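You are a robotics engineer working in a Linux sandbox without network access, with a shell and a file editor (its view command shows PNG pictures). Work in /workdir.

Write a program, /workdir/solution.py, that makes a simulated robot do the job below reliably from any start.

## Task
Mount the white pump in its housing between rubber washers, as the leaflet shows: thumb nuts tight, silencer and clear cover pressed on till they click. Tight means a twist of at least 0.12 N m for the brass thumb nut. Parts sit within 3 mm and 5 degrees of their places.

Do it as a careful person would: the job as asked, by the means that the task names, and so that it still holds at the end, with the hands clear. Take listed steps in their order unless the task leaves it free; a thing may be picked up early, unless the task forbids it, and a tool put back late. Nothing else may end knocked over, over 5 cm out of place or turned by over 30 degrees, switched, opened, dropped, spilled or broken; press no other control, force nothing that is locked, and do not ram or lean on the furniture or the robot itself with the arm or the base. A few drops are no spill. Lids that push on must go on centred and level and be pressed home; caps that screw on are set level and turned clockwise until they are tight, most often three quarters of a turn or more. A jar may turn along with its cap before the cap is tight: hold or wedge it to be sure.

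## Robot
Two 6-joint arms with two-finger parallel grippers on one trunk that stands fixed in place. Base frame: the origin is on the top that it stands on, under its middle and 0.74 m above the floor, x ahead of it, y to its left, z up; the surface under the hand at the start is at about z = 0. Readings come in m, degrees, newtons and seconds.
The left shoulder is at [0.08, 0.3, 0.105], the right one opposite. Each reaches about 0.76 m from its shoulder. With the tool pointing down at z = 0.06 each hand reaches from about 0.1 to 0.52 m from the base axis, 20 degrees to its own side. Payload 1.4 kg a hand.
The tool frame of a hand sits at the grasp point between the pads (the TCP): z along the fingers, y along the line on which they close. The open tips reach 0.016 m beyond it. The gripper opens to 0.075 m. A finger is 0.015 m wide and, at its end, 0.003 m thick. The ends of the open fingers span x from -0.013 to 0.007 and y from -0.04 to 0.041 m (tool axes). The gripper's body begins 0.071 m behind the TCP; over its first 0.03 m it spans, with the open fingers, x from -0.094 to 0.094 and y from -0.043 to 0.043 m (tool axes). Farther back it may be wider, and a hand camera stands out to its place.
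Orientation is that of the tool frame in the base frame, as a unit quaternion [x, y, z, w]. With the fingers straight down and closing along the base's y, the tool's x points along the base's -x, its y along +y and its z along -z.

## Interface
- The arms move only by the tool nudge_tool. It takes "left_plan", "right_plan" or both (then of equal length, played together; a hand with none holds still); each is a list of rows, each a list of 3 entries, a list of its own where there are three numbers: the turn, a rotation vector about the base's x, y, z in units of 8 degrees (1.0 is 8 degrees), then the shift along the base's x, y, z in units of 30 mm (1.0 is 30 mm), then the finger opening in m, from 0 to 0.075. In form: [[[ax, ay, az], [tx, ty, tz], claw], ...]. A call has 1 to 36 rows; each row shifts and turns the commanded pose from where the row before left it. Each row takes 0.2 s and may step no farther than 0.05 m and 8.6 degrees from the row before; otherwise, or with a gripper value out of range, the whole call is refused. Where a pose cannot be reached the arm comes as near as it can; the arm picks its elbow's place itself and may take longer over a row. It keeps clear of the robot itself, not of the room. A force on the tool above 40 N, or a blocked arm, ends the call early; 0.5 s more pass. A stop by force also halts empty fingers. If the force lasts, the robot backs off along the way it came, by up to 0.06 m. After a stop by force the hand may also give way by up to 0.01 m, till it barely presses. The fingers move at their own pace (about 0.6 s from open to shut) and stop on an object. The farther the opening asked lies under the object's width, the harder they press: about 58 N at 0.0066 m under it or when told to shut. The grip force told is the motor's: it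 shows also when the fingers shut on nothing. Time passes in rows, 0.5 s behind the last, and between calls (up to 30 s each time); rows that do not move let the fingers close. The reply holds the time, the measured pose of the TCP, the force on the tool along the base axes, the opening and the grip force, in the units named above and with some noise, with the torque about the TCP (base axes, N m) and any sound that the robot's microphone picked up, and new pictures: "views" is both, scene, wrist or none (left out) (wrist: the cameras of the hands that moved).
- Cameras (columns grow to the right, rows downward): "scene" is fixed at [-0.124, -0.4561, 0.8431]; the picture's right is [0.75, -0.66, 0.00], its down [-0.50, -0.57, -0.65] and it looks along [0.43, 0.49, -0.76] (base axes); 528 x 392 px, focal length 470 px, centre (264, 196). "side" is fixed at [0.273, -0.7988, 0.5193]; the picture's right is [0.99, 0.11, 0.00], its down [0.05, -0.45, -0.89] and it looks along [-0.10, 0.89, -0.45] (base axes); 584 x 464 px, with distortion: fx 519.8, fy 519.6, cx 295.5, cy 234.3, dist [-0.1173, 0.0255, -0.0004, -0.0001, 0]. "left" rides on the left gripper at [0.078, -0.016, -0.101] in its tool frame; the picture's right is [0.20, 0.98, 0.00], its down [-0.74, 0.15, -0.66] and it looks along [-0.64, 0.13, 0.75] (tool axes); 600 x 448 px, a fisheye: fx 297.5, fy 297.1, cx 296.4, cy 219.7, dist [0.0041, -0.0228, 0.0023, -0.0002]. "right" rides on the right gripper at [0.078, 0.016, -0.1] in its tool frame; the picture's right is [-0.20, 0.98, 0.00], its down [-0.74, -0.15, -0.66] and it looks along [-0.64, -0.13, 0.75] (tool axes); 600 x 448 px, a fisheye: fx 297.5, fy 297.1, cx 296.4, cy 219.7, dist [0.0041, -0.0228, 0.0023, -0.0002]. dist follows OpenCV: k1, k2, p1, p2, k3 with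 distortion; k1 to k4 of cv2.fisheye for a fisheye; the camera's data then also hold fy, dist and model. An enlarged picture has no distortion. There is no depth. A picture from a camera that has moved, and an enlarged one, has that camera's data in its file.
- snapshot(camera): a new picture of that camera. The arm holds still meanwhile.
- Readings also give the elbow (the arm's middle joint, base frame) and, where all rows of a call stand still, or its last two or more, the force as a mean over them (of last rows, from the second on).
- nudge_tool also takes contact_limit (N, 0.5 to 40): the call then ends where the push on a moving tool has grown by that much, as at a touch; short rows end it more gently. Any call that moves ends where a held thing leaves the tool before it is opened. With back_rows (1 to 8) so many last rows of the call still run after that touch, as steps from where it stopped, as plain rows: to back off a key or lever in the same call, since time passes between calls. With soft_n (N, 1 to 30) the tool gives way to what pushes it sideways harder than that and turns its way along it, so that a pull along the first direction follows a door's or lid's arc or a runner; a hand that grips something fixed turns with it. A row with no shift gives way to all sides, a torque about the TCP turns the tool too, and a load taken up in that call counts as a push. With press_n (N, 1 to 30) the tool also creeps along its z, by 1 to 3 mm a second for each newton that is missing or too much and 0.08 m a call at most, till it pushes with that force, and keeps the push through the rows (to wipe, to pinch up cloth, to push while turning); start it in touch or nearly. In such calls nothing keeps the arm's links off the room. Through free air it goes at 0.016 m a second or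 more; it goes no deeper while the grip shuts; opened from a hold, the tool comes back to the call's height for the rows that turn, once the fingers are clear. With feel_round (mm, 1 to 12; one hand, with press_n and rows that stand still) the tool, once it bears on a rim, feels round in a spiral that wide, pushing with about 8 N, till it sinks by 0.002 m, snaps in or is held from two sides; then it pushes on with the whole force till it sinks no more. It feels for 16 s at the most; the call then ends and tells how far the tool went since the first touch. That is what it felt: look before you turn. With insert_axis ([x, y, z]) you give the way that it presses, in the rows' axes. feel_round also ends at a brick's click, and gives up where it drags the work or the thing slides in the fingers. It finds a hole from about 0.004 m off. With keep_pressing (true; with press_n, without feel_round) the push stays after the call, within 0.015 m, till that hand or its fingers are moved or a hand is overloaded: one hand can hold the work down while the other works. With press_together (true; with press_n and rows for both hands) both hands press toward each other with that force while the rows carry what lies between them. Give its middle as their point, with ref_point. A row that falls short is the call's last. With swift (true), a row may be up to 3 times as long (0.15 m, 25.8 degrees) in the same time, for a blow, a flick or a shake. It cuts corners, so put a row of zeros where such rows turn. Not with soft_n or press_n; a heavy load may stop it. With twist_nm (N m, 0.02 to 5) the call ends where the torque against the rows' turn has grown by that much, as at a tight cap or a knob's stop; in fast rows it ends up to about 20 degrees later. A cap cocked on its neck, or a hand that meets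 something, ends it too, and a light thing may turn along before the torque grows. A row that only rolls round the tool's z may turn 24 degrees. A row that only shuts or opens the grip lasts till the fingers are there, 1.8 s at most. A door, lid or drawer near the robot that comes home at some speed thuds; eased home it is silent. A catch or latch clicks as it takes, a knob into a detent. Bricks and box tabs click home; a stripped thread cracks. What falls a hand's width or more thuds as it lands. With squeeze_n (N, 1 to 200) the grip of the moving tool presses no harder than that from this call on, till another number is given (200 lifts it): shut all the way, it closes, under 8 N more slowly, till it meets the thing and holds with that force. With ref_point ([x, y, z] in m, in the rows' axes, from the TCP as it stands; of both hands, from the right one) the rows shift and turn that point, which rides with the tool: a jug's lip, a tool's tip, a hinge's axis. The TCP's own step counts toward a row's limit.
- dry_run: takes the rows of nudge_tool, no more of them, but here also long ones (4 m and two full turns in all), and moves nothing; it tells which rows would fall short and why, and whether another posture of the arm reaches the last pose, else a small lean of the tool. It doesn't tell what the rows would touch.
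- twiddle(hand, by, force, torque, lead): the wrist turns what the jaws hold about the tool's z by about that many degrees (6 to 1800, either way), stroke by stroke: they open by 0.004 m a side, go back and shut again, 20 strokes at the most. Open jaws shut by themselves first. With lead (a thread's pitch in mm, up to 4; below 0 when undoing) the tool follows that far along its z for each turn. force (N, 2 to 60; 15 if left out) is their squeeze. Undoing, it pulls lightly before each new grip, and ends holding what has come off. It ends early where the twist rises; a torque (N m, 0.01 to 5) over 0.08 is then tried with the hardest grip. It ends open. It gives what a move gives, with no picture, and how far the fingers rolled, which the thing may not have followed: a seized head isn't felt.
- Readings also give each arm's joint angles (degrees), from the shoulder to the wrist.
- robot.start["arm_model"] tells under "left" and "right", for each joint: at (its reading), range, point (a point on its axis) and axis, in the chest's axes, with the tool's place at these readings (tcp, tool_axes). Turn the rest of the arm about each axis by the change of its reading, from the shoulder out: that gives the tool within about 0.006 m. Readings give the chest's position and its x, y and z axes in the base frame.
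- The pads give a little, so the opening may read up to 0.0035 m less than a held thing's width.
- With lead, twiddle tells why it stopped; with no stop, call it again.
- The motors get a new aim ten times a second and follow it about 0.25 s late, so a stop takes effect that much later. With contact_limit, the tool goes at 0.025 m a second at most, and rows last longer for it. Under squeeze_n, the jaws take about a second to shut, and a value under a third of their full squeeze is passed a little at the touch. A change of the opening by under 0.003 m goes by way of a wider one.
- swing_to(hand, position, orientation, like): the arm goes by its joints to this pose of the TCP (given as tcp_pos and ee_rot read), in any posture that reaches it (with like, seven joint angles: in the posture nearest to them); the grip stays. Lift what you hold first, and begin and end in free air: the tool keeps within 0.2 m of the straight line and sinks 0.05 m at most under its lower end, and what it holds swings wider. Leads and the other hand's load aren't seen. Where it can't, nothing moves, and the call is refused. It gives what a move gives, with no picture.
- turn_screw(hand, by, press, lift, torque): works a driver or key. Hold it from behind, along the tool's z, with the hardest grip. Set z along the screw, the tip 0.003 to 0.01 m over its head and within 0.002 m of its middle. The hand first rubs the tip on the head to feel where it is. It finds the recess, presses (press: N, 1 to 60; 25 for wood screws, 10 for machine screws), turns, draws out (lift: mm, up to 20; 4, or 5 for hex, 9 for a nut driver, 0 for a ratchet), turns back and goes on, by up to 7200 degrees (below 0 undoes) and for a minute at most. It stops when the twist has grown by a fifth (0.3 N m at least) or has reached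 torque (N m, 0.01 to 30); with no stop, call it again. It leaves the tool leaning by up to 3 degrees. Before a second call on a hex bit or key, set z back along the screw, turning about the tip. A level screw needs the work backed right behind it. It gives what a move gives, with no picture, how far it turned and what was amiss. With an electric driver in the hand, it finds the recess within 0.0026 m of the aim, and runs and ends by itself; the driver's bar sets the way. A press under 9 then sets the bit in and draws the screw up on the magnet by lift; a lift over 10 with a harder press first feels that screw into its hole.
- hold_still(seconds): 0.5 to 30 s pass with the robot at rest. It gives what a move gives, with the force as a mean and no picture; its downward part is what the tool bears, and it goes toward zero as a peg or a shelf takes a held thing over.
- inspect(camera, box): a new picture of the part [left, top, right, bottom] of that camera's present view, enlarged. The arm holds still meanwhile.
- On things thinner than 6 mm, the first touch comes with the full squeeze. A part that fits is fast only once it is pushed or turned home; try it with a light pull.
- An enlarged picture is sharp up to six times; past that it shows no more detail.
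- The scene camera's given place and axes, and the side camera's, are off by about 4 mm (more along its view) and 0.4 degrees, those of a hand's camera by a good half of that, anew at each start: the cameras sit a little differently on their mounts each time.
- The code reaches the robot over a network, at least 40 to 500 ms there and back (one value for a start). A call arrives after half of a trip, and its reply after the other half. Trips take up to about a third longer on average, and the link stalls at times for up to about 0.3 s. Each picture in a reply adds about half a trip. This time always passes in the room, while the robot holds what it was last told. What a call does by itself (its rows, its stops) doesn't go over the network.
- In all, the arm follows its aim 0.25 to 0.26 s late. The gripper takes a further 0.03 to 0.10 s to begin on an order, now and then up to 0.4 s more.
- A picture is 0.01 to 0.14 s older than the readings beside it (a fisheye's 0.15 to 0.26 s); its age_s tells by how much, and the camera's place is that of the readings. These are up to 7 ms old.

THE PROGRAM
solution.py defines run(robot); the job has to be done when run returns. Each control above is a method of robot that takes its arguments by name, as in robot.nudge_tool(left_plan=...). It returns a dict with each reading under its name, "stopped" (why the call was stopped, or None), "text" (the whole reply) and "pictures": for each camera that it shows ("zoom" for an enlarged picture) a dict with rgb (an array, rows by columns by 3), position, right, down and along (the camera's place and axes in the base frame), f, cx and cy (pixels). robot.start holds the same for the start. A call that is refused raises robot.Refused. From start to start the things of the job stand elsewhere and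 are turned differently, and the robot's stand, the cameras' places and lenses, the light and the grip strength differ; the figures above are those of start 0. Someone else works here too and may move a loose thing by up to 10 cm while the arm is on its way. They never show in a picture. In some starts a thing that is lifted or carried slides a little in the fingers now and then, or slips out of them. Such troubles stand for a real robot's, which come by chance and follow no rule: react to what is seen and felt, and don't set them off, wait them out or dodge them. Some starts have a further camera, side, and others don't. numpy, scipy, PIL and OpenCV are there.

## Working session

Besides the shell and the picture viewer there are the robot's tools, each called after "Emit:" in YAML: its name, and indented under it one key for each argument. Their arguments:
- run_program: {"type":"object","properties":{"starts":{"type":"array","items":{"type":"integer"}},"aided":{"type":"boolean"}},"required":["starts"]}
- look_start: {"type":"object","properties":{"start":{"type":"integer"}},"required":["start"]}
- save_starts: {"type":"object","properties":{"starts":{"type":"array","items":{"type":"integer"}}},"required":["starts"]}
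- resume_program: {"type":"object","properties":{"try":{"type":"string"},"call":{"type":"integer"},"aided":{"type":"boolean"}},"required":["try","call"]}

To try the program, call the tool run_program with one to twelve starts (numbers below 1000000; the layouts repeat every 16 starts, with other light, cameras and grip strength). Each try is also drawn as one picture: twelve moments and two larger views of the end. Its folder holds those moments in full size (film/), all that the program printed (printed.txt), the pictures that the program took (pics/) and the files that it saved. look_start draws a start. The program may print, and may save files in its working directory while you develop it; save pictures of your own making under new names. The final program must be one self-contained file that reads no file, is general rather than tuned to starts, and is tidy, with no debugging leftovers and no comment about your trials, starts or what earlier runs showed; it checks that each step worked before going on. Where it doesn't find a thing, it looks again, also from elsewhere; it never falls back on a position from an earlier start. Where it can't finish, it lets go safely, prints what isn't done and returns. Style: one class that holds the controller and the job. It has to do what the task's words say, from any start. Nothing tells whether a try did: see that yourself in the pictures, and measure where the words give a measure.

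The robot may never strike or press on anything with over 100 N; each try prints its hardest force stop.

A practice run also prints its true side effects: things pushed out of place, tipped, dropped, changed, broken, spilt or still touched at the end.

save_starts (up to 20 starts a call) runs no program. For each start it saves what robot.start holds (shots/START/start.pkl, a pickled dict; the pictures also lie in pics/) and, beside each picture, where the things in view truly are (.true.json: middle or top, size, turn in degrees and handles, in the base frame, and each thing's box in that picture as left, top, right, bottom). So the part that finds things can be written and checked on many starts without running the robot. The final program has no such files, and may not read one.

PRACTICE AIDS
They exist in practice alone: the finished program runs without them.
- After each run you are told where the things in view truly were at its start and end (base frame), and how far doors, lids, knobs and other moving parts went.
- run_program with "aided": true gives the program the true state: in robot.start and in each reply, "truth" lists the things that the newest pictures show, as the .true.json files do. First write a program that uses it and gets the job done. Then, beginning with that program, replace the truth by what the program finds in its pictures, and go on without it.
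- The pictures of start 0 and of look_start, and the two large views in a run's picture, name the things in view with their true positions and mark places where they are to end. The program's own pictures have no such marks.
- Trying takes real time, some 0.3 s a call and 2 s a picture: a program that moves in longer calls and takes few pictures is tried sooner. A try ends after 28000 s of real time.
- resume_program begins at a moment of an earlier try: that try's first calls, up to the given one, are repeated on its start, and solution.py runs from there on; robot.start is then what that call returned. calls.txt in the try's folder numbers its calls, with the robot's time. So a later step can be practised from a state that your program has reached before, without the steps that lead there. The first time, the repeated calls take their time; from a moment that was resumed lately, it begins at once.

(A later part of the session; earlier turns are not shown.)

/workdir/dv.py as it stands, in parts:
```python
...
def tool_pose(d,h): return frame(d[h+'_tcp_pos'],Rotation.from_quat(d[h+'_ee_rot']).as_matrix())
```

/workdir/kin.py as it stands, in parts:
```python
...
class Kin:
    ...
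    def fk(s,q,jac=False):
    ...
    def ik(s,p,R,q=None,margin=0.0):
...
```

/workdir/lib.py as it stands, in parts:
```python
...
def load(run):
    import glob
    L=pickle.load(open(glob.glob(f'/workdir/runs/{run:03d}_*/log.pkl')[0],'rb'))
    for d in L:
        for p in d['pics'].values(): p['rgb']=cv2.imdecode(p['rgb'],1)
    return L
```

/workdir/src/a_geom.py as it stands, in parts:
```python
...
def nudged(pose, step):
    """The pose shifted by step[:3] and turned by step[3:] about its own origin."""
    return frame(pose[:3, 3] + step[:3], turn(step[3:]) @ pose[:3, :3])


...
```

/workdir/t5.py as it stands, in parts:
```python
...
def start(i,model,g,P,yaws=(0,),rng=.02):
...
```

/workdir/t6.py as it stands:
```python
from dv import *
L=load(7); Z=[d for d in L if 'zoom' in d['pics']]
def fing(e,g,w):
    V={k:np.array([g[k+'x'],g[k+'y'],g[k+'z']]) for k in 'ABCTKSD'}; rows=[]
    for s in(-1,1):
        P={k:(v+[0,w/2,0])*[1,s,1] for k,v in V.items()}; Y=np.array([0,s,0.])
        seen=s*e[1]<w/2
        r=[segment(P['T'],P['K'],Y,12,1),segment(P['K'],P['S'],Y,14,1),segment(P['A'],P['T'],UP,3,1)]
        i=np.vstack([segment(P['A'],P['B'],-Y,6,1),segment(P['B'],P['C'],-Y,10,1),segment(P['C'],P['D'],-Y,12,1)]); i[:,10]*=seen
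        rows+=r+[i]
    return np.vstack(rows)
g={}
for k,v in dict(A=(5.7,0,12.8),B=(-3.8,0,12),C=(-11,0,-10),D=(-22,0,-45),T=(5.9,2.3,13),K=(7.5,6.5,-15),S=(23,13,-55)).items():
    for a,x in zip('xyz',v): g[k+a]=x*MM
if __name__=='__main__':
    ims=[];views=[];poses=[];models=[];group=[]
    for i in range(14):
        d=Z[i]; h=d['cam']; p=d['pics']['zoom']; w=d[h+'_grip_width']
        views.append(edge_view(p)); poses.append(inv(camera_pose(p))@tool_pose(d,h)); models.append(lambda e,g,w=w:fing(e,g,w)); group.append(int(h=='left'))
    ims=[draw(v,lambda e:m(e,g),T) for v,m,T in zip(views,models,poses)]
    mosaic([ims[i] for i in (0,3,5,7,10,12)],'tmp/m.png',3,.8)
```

View /workdir/tmp/m.png

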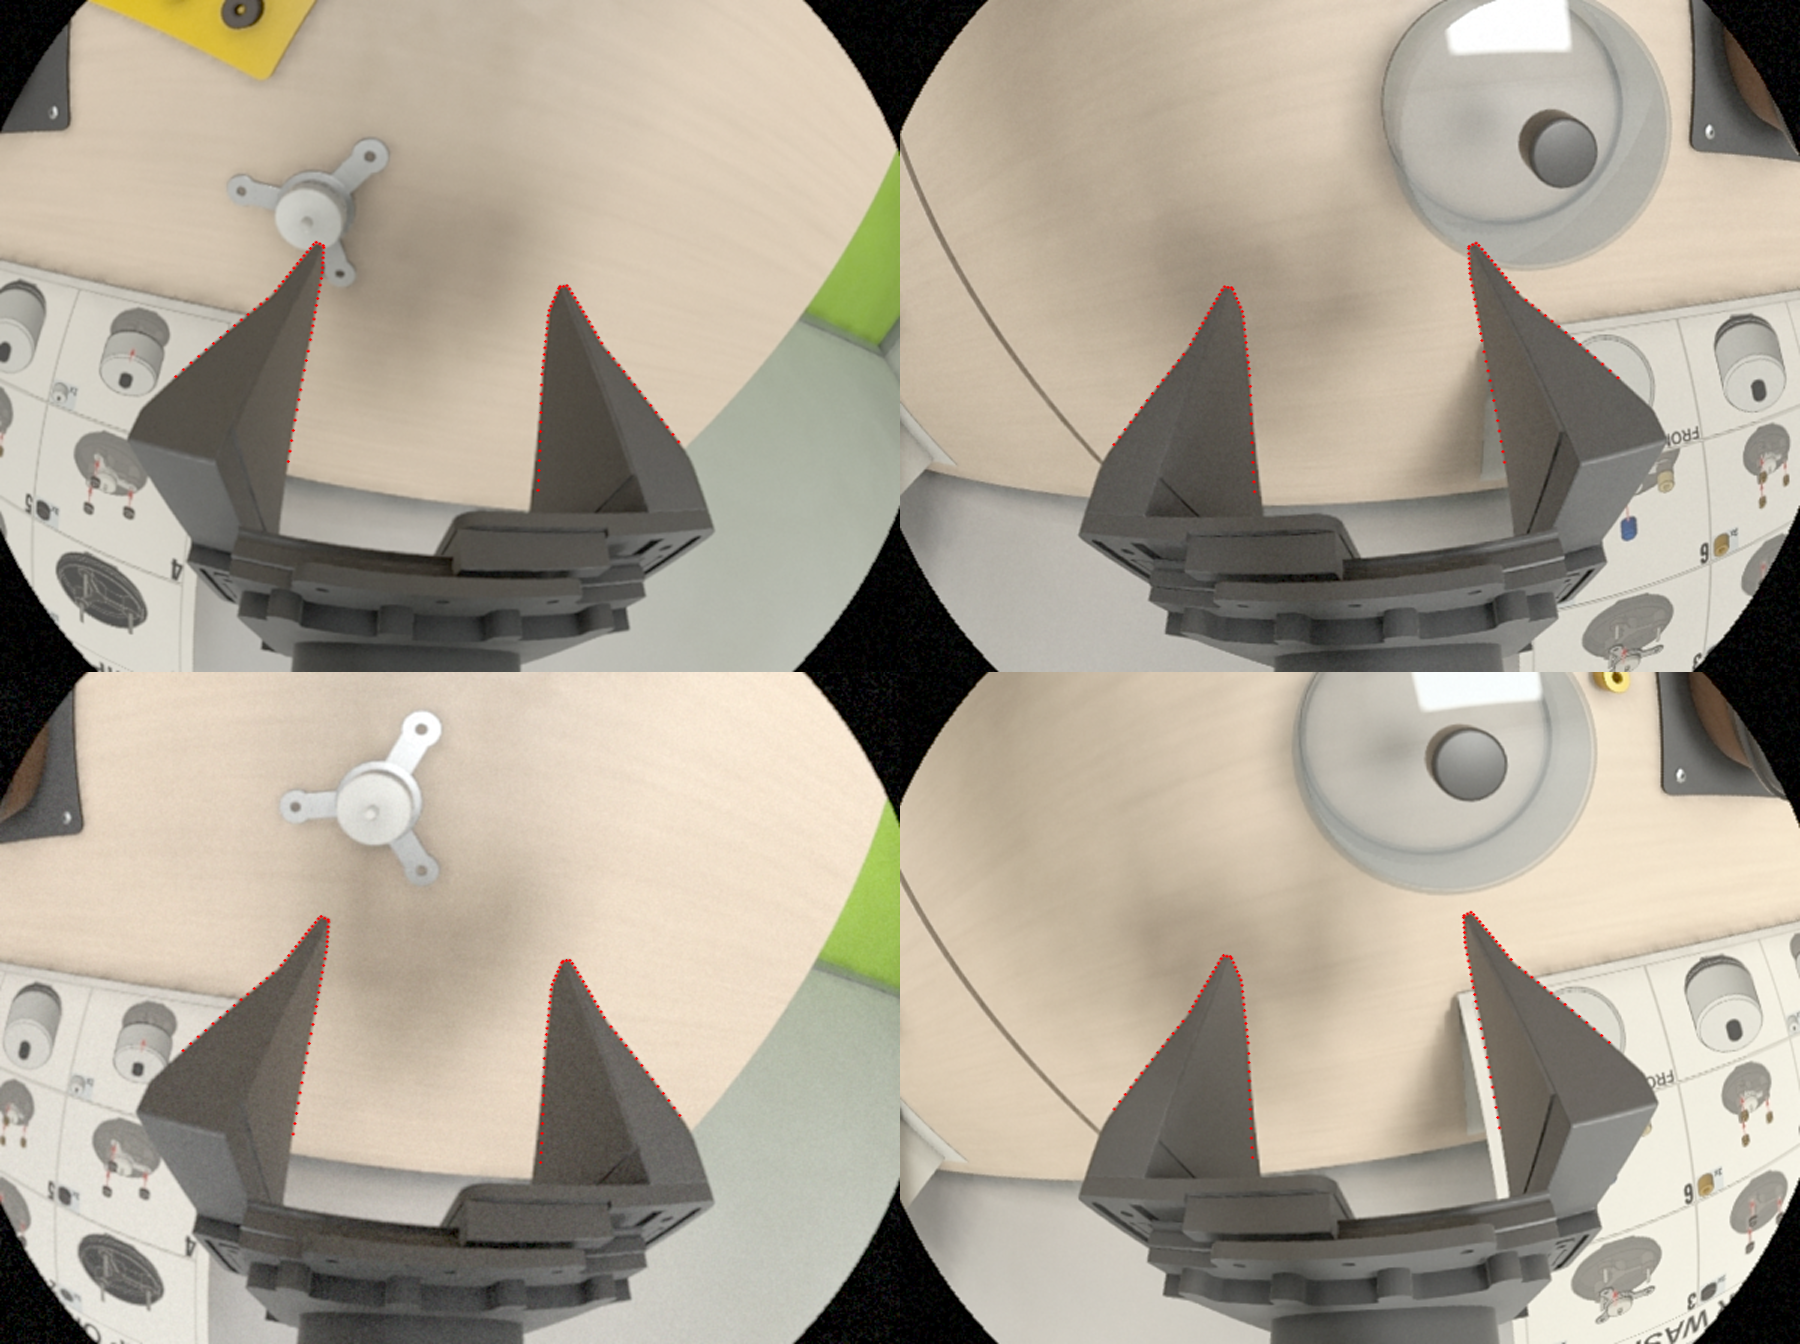

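```bash
cd /workdir
cat > t9.py <<'E'
from dv import *
from kin import *
np.set_printoptions(linewidth=200,suppress=True)
s=pickle.load(open('shots/2/start.pkl','rb'))
for run in (7,):
    L=load(run); h='right'; K=Kin(s,h); C=tool_pose(s,h); qp=np.radians(s[h+'_joint angles'])[K.use]
    for d in L:
        if d.get('hand')!=h: continue
        C=nudged(C,np.r_[d['d'],np.radians(d['rv'])]); T=tool_pose(d,h)
        q,_=K.ik(T[:3,3],T[:3,:3],np.radians(d[h+'_joint angles'])[K.use]); qc,e=K.ik(C[:3,3],C[:3,:3],q)
        J=K.fk(q,True)[2]; tau=J.T@np.r_[d[h+'_ft_force'],d[h+'_ft_torque']]
        print(np.round(np.degrees(q-qp),1),'lag',np.round(np.degrees(qc-q),2),'tau',np.round(tau,2),'!' if e>1e-4 else ''); qp=q
E
python t9.py
```

```text
[-12.6 -25.8  37.8 -13.2   0.2 -12.4] lag [-0.57 -0.41  0.59 -0.67  0.13 -0.8 ] tau [ 0.26 -0.29 -1.44 -0.92 -0.18  0.03] 
[ 0.  -0.   0.1 -0.  -0.   0. ] lag [-0.59 -0.37  0.52 -0.65  0.13 -0.81] tau [ 0.02 -0.23 -0.83 -0.41 -0.01  0.06] 
[-0.1 -0.   0.  -0.   0.   0. ] lag [-0.5  -0.34  0.49 -0.65  0.13 -0.84] tau [ 0.19  0.05 -0.28 -0.26 -0.17  0.07] 
[-0.  0. -0.  0.  0. -0.] lag [-0.46 -0.35  0.5  -0.65  0.13 -0.8 ] tau [ 0.08  0.03 -0.27 -0.23 -0.08  0.04] 
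[-0.  -0.1  0.   0.   0.  -0.5] lag [-0.43 -0.29  0.46 -0.67  0.13 -0.32] tau [ 0.12 -0.01 -0.65 -0.54 -0.1   0.05] 
[ -0.3  -0.3 -10.3  10.6   0.   -0. ] lag [-0.16 -0.62 -0.01  0.13  0.12 -0.28] tau [ 0.26  0.52  1.93  0.97 -0.26  0.14] 
[ 36.3  -9.4  25.3 -16.6   0.4  45.3] lag [ 0.15  0.08  0.38 -0.28  0.05  0.1 ] tau [-0.4  -0.69 -1.73 -0.55  0.25 -0.13] 
[ 0.   0.7  0.6 -0.7 -0.1  0. ] lag [ 0.02 -0.01  0.09 -0.26 -0.14  0.15] tau [ 0.01  0.72  2.5   1.28  0.22 -0.27] 
[11.3 -9.6  6.   0.8 19.6 51.4] lag [ 0.65 -0.27  0.04  0.57  0.15  0.46] tau [-0.11 -0.29 -0.77 -0.33  0.16  0.04] 
[ 0.8 -0.4 -0.1  1.1  0.3  0.6] lag [ 0.31 -0.13  0.04  0.33 -0.02  0.12] tau [-0.18  0.01 -0.   -0.14  0.17 -0.  ] 
[ -6.3  11.1  -7.4  -2.2 -19.5 -76.2] lag [-0.2   0.26 -0.15  0.23 -0.48 -0.23] tau [-0.25  0.12  0.14 -0.12  0.07  0.08] 
[-0.8  0.6 -0.3  0.  -0.9 -0.4] lag [ 0.02  0.21 -0.19  0.32 -0.12 -0.15] tau [ 0.1   0.11  0.78  0.52 -0.06  0.04] 
[-23.1 -19.2  13.    6.2   0.1  45.9] lag [-0.24 -0.43  0.19  0.41 -0.07 -0.14] tau [ 0.02 -0.11 -0.52 -0.59 -0.   -0.03] 
[ 0.1 -0.7  0.1  0.3  0.4  0.5] lag [-0.32 -0.17  0.29  0.35 -0.24 -0.31] tau [-0.08 -0.17 -0.52 -0.35  0.04 -0.05] 
[20.9 -1.7  0.3 10.2 17.1 62.5] lag [ 0.53  0.3  -0.2   0.33  0.16  0.24] tau [-0.41  0.31  1.21  0.55  0.5  -0.1 ] 
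[ 0.9  1.4 -0.6  0.2  0.5  0.5] lag [ 0.48 -0.07 -0.27  0.29  0.26  0.29] tau [-0.13  0.13  0.35 -0.01  0.13 -0.  ] 
[-15.5   4.1  -1.8 -11.8 -17.5 -87. ] lag [-0.25  0.1  -0.18 -0.24 -0.43 -0.23] tau [ 0.15  0.33  1.47  0.81 -0.06  0.05] 
[-0.4  0.6 -0.2 -0.2 -0.3 -0. ] lag [-0.09 -0.06 -0.01 -0.46 -0.35 -0.28] tau [ 0.26  0.44  1.05 -0.1  -0.14  0.03] 
[ -0.   -0.6 -15.2  15.5   0.   -0.2] lag [-0.04 -0.1  -0.34  0.27 -0.37 -0.1 ] tau [ 0.11  0.16  0.54 -0.12  0.07 -0.06] 
[ -7.5  39.2 -32.1 -18.9  -0.1 -30.3] lag [ 0.11  0.16 -0.37  0.19 -0.23  0.02] tau [ 0.63  1.52  3.86  2.54 -0.2   0.15] 
[ 0.1  0.  -0.1 -0.   0.1  0.2] lag [ 0.18  0.28 -0.2  -0.03 -0.2  -0.03] tau [ 0.29 -0.34  0.02  0.26 -0.09  0.09] 
[  5.9 -12.5  18.5 -17.3  22.1  40.9] lag [ 0.22  0.03 -0.46  0.22  0.16  0.13] tau [-0.91  1.04  2.37  1.34  0.24 -0.28] 
[-0.1 -0.  -0.3  0.3  0.   0.1] lag [ 0.32 -0.12 -0.55  0.32  0.44  0.25] tau [-0.41  0.55  0.91  0.41  0.13 -0.08] 
[ -4.9  12.3 -18.3  18.  -27.9 -69.3] lag [-0.19  0.4  -0.69  0.73 -0.38 -0.41] tau [-0.18  0.43  1.14  0.77  0.04  0.15] 
[-0.3  0.3 -0.1  0.2 -0.1 -0.6] lag [-0.1   0.61 -0.64  0.93 -0.33 -0.37] tau [-0.07 -0.49 -0.24  0.11  0.1   0.04] 
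[-0.1  0.4 -9.4  9.3 -0.1 -0.1] lag [ 0.02  0.71 -0.98  0.9  -0.25 -0.24] tau [-0.    1.28  3.12  2.09 -0.04  0.23] 
[42.4  0.3  2.4 -6.7  5.8 30.8] lag [ 0.17  0.19 -0.38  0.31  0.15 -0.05] tau [0.19 0.08 0.36 0.39 0.04 0.02] 
[ 0.1 -0.1  0.1 -0.2  0.4  0. ] lag [ 0.46 -0.06 -0.03  0.16  0.52  0.26] tau [ 0.17 -1.36 -2.81 -1.73 -0.09  0.09] 
[ 0.3  2.3 -2.9  0.2  0.2  0.1] lag [ 0.11  0.46 -0.89  0.91  0.26  0.1 ] tau [-0.13 -0.26  0.81  1.03  0.04 -0.1 ] 
[ 0.  -1.9  3.2 -0.3 -0.1  0.1] lag [ 0.16 -0.43 -0.29  0.22  0.33  0.09] tau [-0.3  -0.38 -1.   -0.68  0.13 -0.03] 
[ 0.2 -3.   3.8 -1.   0.   0.2] lag [ 0.08 -0.16 -0.53  0.44  0.32  0.01] tau [ 0.04  0.7   1.26  0.67 -0.04 -0.05] 
[-0.   2.  -3.   0.3  0.1 -0.1] lag [ 0.01  0.62 -1.08  0.94  0.23  0.  ] tau [ 0.06  0.4   1.27  0.94 -0.06 -0.02] 
[ 1.8  0.2 -0.2  0.   0.5  1.6] lag [ 0.06  0.63 -1.14  0.99  0.24  0.15] tau [-0.24  0.36  1.1   0.81  0.07 -0.07] 
[-1.4  0.1 -0.   0.  -0.1 -1.2] lag [-0.4   0.41 -0.9   0.88 -0.1  -0.47] tau [-0.21  0.35  0.81  0.55  0.07  0.02] 
[-2.1  0.   0.  -0.  -0.5 -2.1] lag [-0.2   0.32 -0.83  0.85 -0.12 -0.16] tau [ 0.36  1.56  3.54  2.34 -0.15  0.19] 
[ 1.5  0.1 -0.2  0.1  0.2  1.5] lag [ 0.15  0.27 -0.77  0.78  0.11  0.16] tau [-0.19  0.27  0.53  0.33  0.1  -0.08] 
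[-0.   0.3 -3.5  2.9 -0.  -0. ] lag [ 0.2   0.26 -0.46  0.73  0.13  0.2 ] tau [-0.39  0.68  1.6   1.05  0.19 -0.1 ] 
[ 0.1  0.   2.5 -2.1  0.1  0.1] lag [ 0.11 -0.05  0.17  0.01  0.04  0.12] tau [-0.13 -0.18 -0.51 -0.37  0.05 -0.06] 
[-0.1 -0.1  3.1 -2.8 -0.1 -0. ] lag [ 0.18 -0.1  -0.02  0.03  0.15  0.14] tau [ 0.09 -1.07 -3.36 -2.44 -0.02  0.02] 
[ 0.  -0.1 -2.1  1.8  0.  -0. ] lag [ 0.17  0.15 -0.87  1.01  0.11  0.17] tau [ 0.33  0.59  1.05  0.59 -0.13  0.02] 
[-0.1  2.5 -3.9  1.1 -0.   0. ] lag [ 0.18  0.45 -0.75  0.84  0.11  0.08] tau [ 0.16  0.82  1.87  1.27 -0.07  0.03] 
[ 0.  -2.2  3.5 -0.4 -0.   0.1] lag [ 0.24 -0.21 -0.42  0.3   0.14  0.08] tau [-0.04 -0.51 -1.07 -0.7   0.01  0.03] 
[-0.  -2.6  3.2 -0.7 -0.  -0. ] lag [ 0.32 -0.41 -0.12  0.19  0.16  0.16] tau [-0.08 -0.76 -2.27 -1.6   0.05  0.02] 
[ 0.1  2.  -3.1  0.3  0.  -0.1] lag [ 0.18  0.39 -0.53  0.68  0.12  0.18] tau [-0.16  0.14  0.62  0.47  0.09 -0.05] 
[ 1.8  0.2 -0.1 -0.   0.3  1.7] lag [ 0.25  0.38 -0.68  0.79  0.28  0.24] tau [-0.27  1.15  3.11  2.22  0.08 -0.15] 
[-1.4 -0.2  0.2 -0.  -0.1 -1.4] lag [-0.2   0.37 -0.61  0.73 -0.08 -0.17] tau [ 0.25 -0.18  0.01  0.1  -0.1  -0.  ] 
[-2.   0.1 -0.   0.1 -0.5 -1.9] lag [-0.05  0.19 -0.48  0.63 -0.09 -0.03] tau [ 0.6   1.34  2.8   1.76 -0.24  0.17] 
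[ 1.6  0.  -0.1  0.1  0.3  1.6] lag [ 0.22  0.23 -0.5   0.56  0.12  0.22] tau [ 0.   -0.14 -0.42 -0.29 -0.01 -0.02] 
[ 0.   0.1 -2.7  2.6  0.   0. ] lag [ 0.18  0.48 -0.99  0.8   0.11  0.18] tau [-0.1   1.25  3.16  2.18  0.04 -0.03] 
[ 0.1 -0.1  2.5 -2.3  0.1  0.1] lag [ 0.07  0.3  -0.38  0.21  0.03  0.08] tau [-0.43 -0.77 -1.05 -0.46  0.16 -0.03] 
[ 0.   0.1  2.8 -2.8 -0.   0. ] lag [ 0.03  0.03 -0.18  0.18  0.07  0.03] tau [ 0.06 -0.77 -1.96 -1.25 -0.04  0.01] 
[-0.1 -0.1 -2.3  2.1 -0.1 -0.1] lag [ 0.11  0.28 -0.83  0.88  0.2   0.1 ] tau [ 0.05  0.48  0.88  0.47 -0.04 -0.01] 
```

```bash
cd /workdir; cat > truth.py <<'E'
import json,glob,numpy as np
KIND={'thick rubber washer':'washer','white pump':'pump','brass thumb nut':'nut','clear pump cover':'cover','black pump housing':'housing','yellow washer carrier':'carrier'}
def things(n):
    out=[]
    for f in glob.glob(f'/workdir/shots/{n%16}/pics/*.true.json'):
        j=json.load(open(f)); j=j if isinstance(j,list) else j.get('things',j)
        for t in j:
            k=KIND.get(t['name'],'silencer' if 'silencer' in t['name'] else t['name']); p=np.array(t.get('middle',t.get('centre',t.get('top'))))
            if not any(k==o[0] and np.linalg.norm(p-o[1])<.003 for o in out): out.append((k,p,t))
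    return out
if __name__=='__main__':
    print(open(glob.glob('shots/0/pics/*scene.true.json')[0]).read()[:900])
    for n in range(16):
        T=things(n); print(n,' | '.join(k[:3]+' '+' '.join('%d,%d'%tuple(o[1][:2]*1000) for o in T if o[0]==k) for k in('housing','leaflet','carrier','pump','nut','silencer','cover')),len([o for o in T if o[0]=='washer']))
    print([o[2] for o in T if o[0]=='leaflet'])
E
python truth.py
```

```text
{"time_s": 0.0, "things": [{"name": "thick rubber washer", "centre": [0.292, 0.201, 0.01], "size": [0.019, 0.019, 0.009], "yaw": -112.0, "tilt": 0, "foot_top_z": [0.005, 0.014], "box": [206, 179, 214, 187]}, {"name": "thick rubber washer", "centre": [0.276, 0.162, 0.01], "size": [0.019, 0.019, 0.009], "yaw": -112.0, "tilt": 0, "foot_top_z": [0.005, 0.014], "box": [210, 191, 219, 200]}, {"name": "thick rubber washer", "centre": [0.26, 0.123, 0.01], "size": [0.019, 0.019, 0.009], "yaw": -112.0, "tilt": 0, "foot_top_z": [0.005, 0.014], "box": [215, 204, 223, 213]}, {"name": "thick rubber washer", "centre": [0.331, 0.185, 0.01], "size": [0.019, 0.019, 0.009], "yaw": -112.0, "tilt": 0, "foot_top_z": [0.005, 0.014], "box": [223, 175, 231, 183]}, {"name": "thick rubber washer", "centre": [0.314, 0.146, 0.01], "size": [0.019, 0.019, 0.009], "yaw": -112.0, "tilt": 0, "foot_top_z": [0.005, 0.014],
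0 hou 320,-20 | lea 614,-20 | car 295,154 | pum 443,236 | nut 148,-51 189,-220 172,-174 | sil 148,-232 | cov 377,-216 6
1 hou 320,-20 | lea 617,-37 | car 222,210 | pum 389,264 | nut 170,-119 327,-136 242,-185 | sil 124,-181 | cov 355,-240 6
2 hou 320,-20 | lea 614,-20 | car 307,152 | pum 442,198 | nut 371,-150 197,-107 223,-203 | sil 183,-252 | cov 414,-275 6
3 hou 320,-20 | lea 619,-41 | car 233,203 | pum 414,151 | nut 276,-169 119,-171 195,-220 | sil 144,-337 | cov 435,-214 6
4 hou 320,-20 | lea 606,-14 | car 262,141 | pum 390,133 | nut 328,-122 214,-226 179,-174 | sil 356,-357 | cov 363,-228 6
5 hou 320,-70 | lea 618,-66 | car 189,134 | pum 401,85 | nut 195,-195 210,-279 263,-198 | sil 232,-410 | cov 382,-293 6
6 hou 320,-70 | lea 614,-70 | car 190,135 | pum 336,149 | nut 135,-125 203,-263 269,-203 | sil 251,-267 | cov 386,-267 6
7 hou 320,-20 | lea 596,-56 | car 175,100 | pum 350,157 | nut 164,-159 172,-88 205,-226 | sil 328,-332 | cov 356,-205 6
8 hou 320,-120 | lea 614,-120 | car 200,86 | pum 383,31 | nut 321,-310 158,-266 190,-380 | sil 384,-428 | cov 420,-296 6
9 hou 320,-20 | lea 614,-20 | car 184,149 | pum 421,196 | nut 188,-50 262,-147 191,-218 | sil 388,-372 | cov 377,-250 6
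10 hou 320,-20 | lea 608,-101 | car 213,155 | pum 410,164 | nut 167,-30 269,-128 147,-155 | sil 224,-296 | cov 384,-202 6
11 hou 320,30 | lea 614,30 | car 198,192 | pum 369,322 | nut 173,-95 192,-151 309,-215 | sil 265,-174 | cov 433,-225 6
12 hou 320,-120 | lea 615,-51 | car 255,55 | pum 413,24 | nut 287,-229 200,-215 266,-289 | sil 127,-377 | cov 410,-298 6
13 hou 320,-220 | lea 618,-279 | car 169,-61 | pum 395,-18 | nut 203,-329 195,-447 201,-515 | sil 114,-421 | cov 372,-500 6
14 hou 320,-20 | lea 600,-99 | car 233,156 | pum 538,185 | nut 193,-104 165,-153 244,-193 | sil 146,-262 | cov 382,-257 6
15 hou 320,-120 | lea 614,-120 | car 215,104 | pum 345,54 | nut 165,-103 250,-254 244,-327 | sil 251,-436 | cov 386,-310 6
[{'name': 'leaflet', 'centre': [0.614, -0.12, 0.133], 'size': [0.42, 0.193, 0.265], 'yaw': -90.0, 'tilt': 0, 'foot_top_z': [0.0, 0.265], 'box': [426, 146, 538, 359]}]
```

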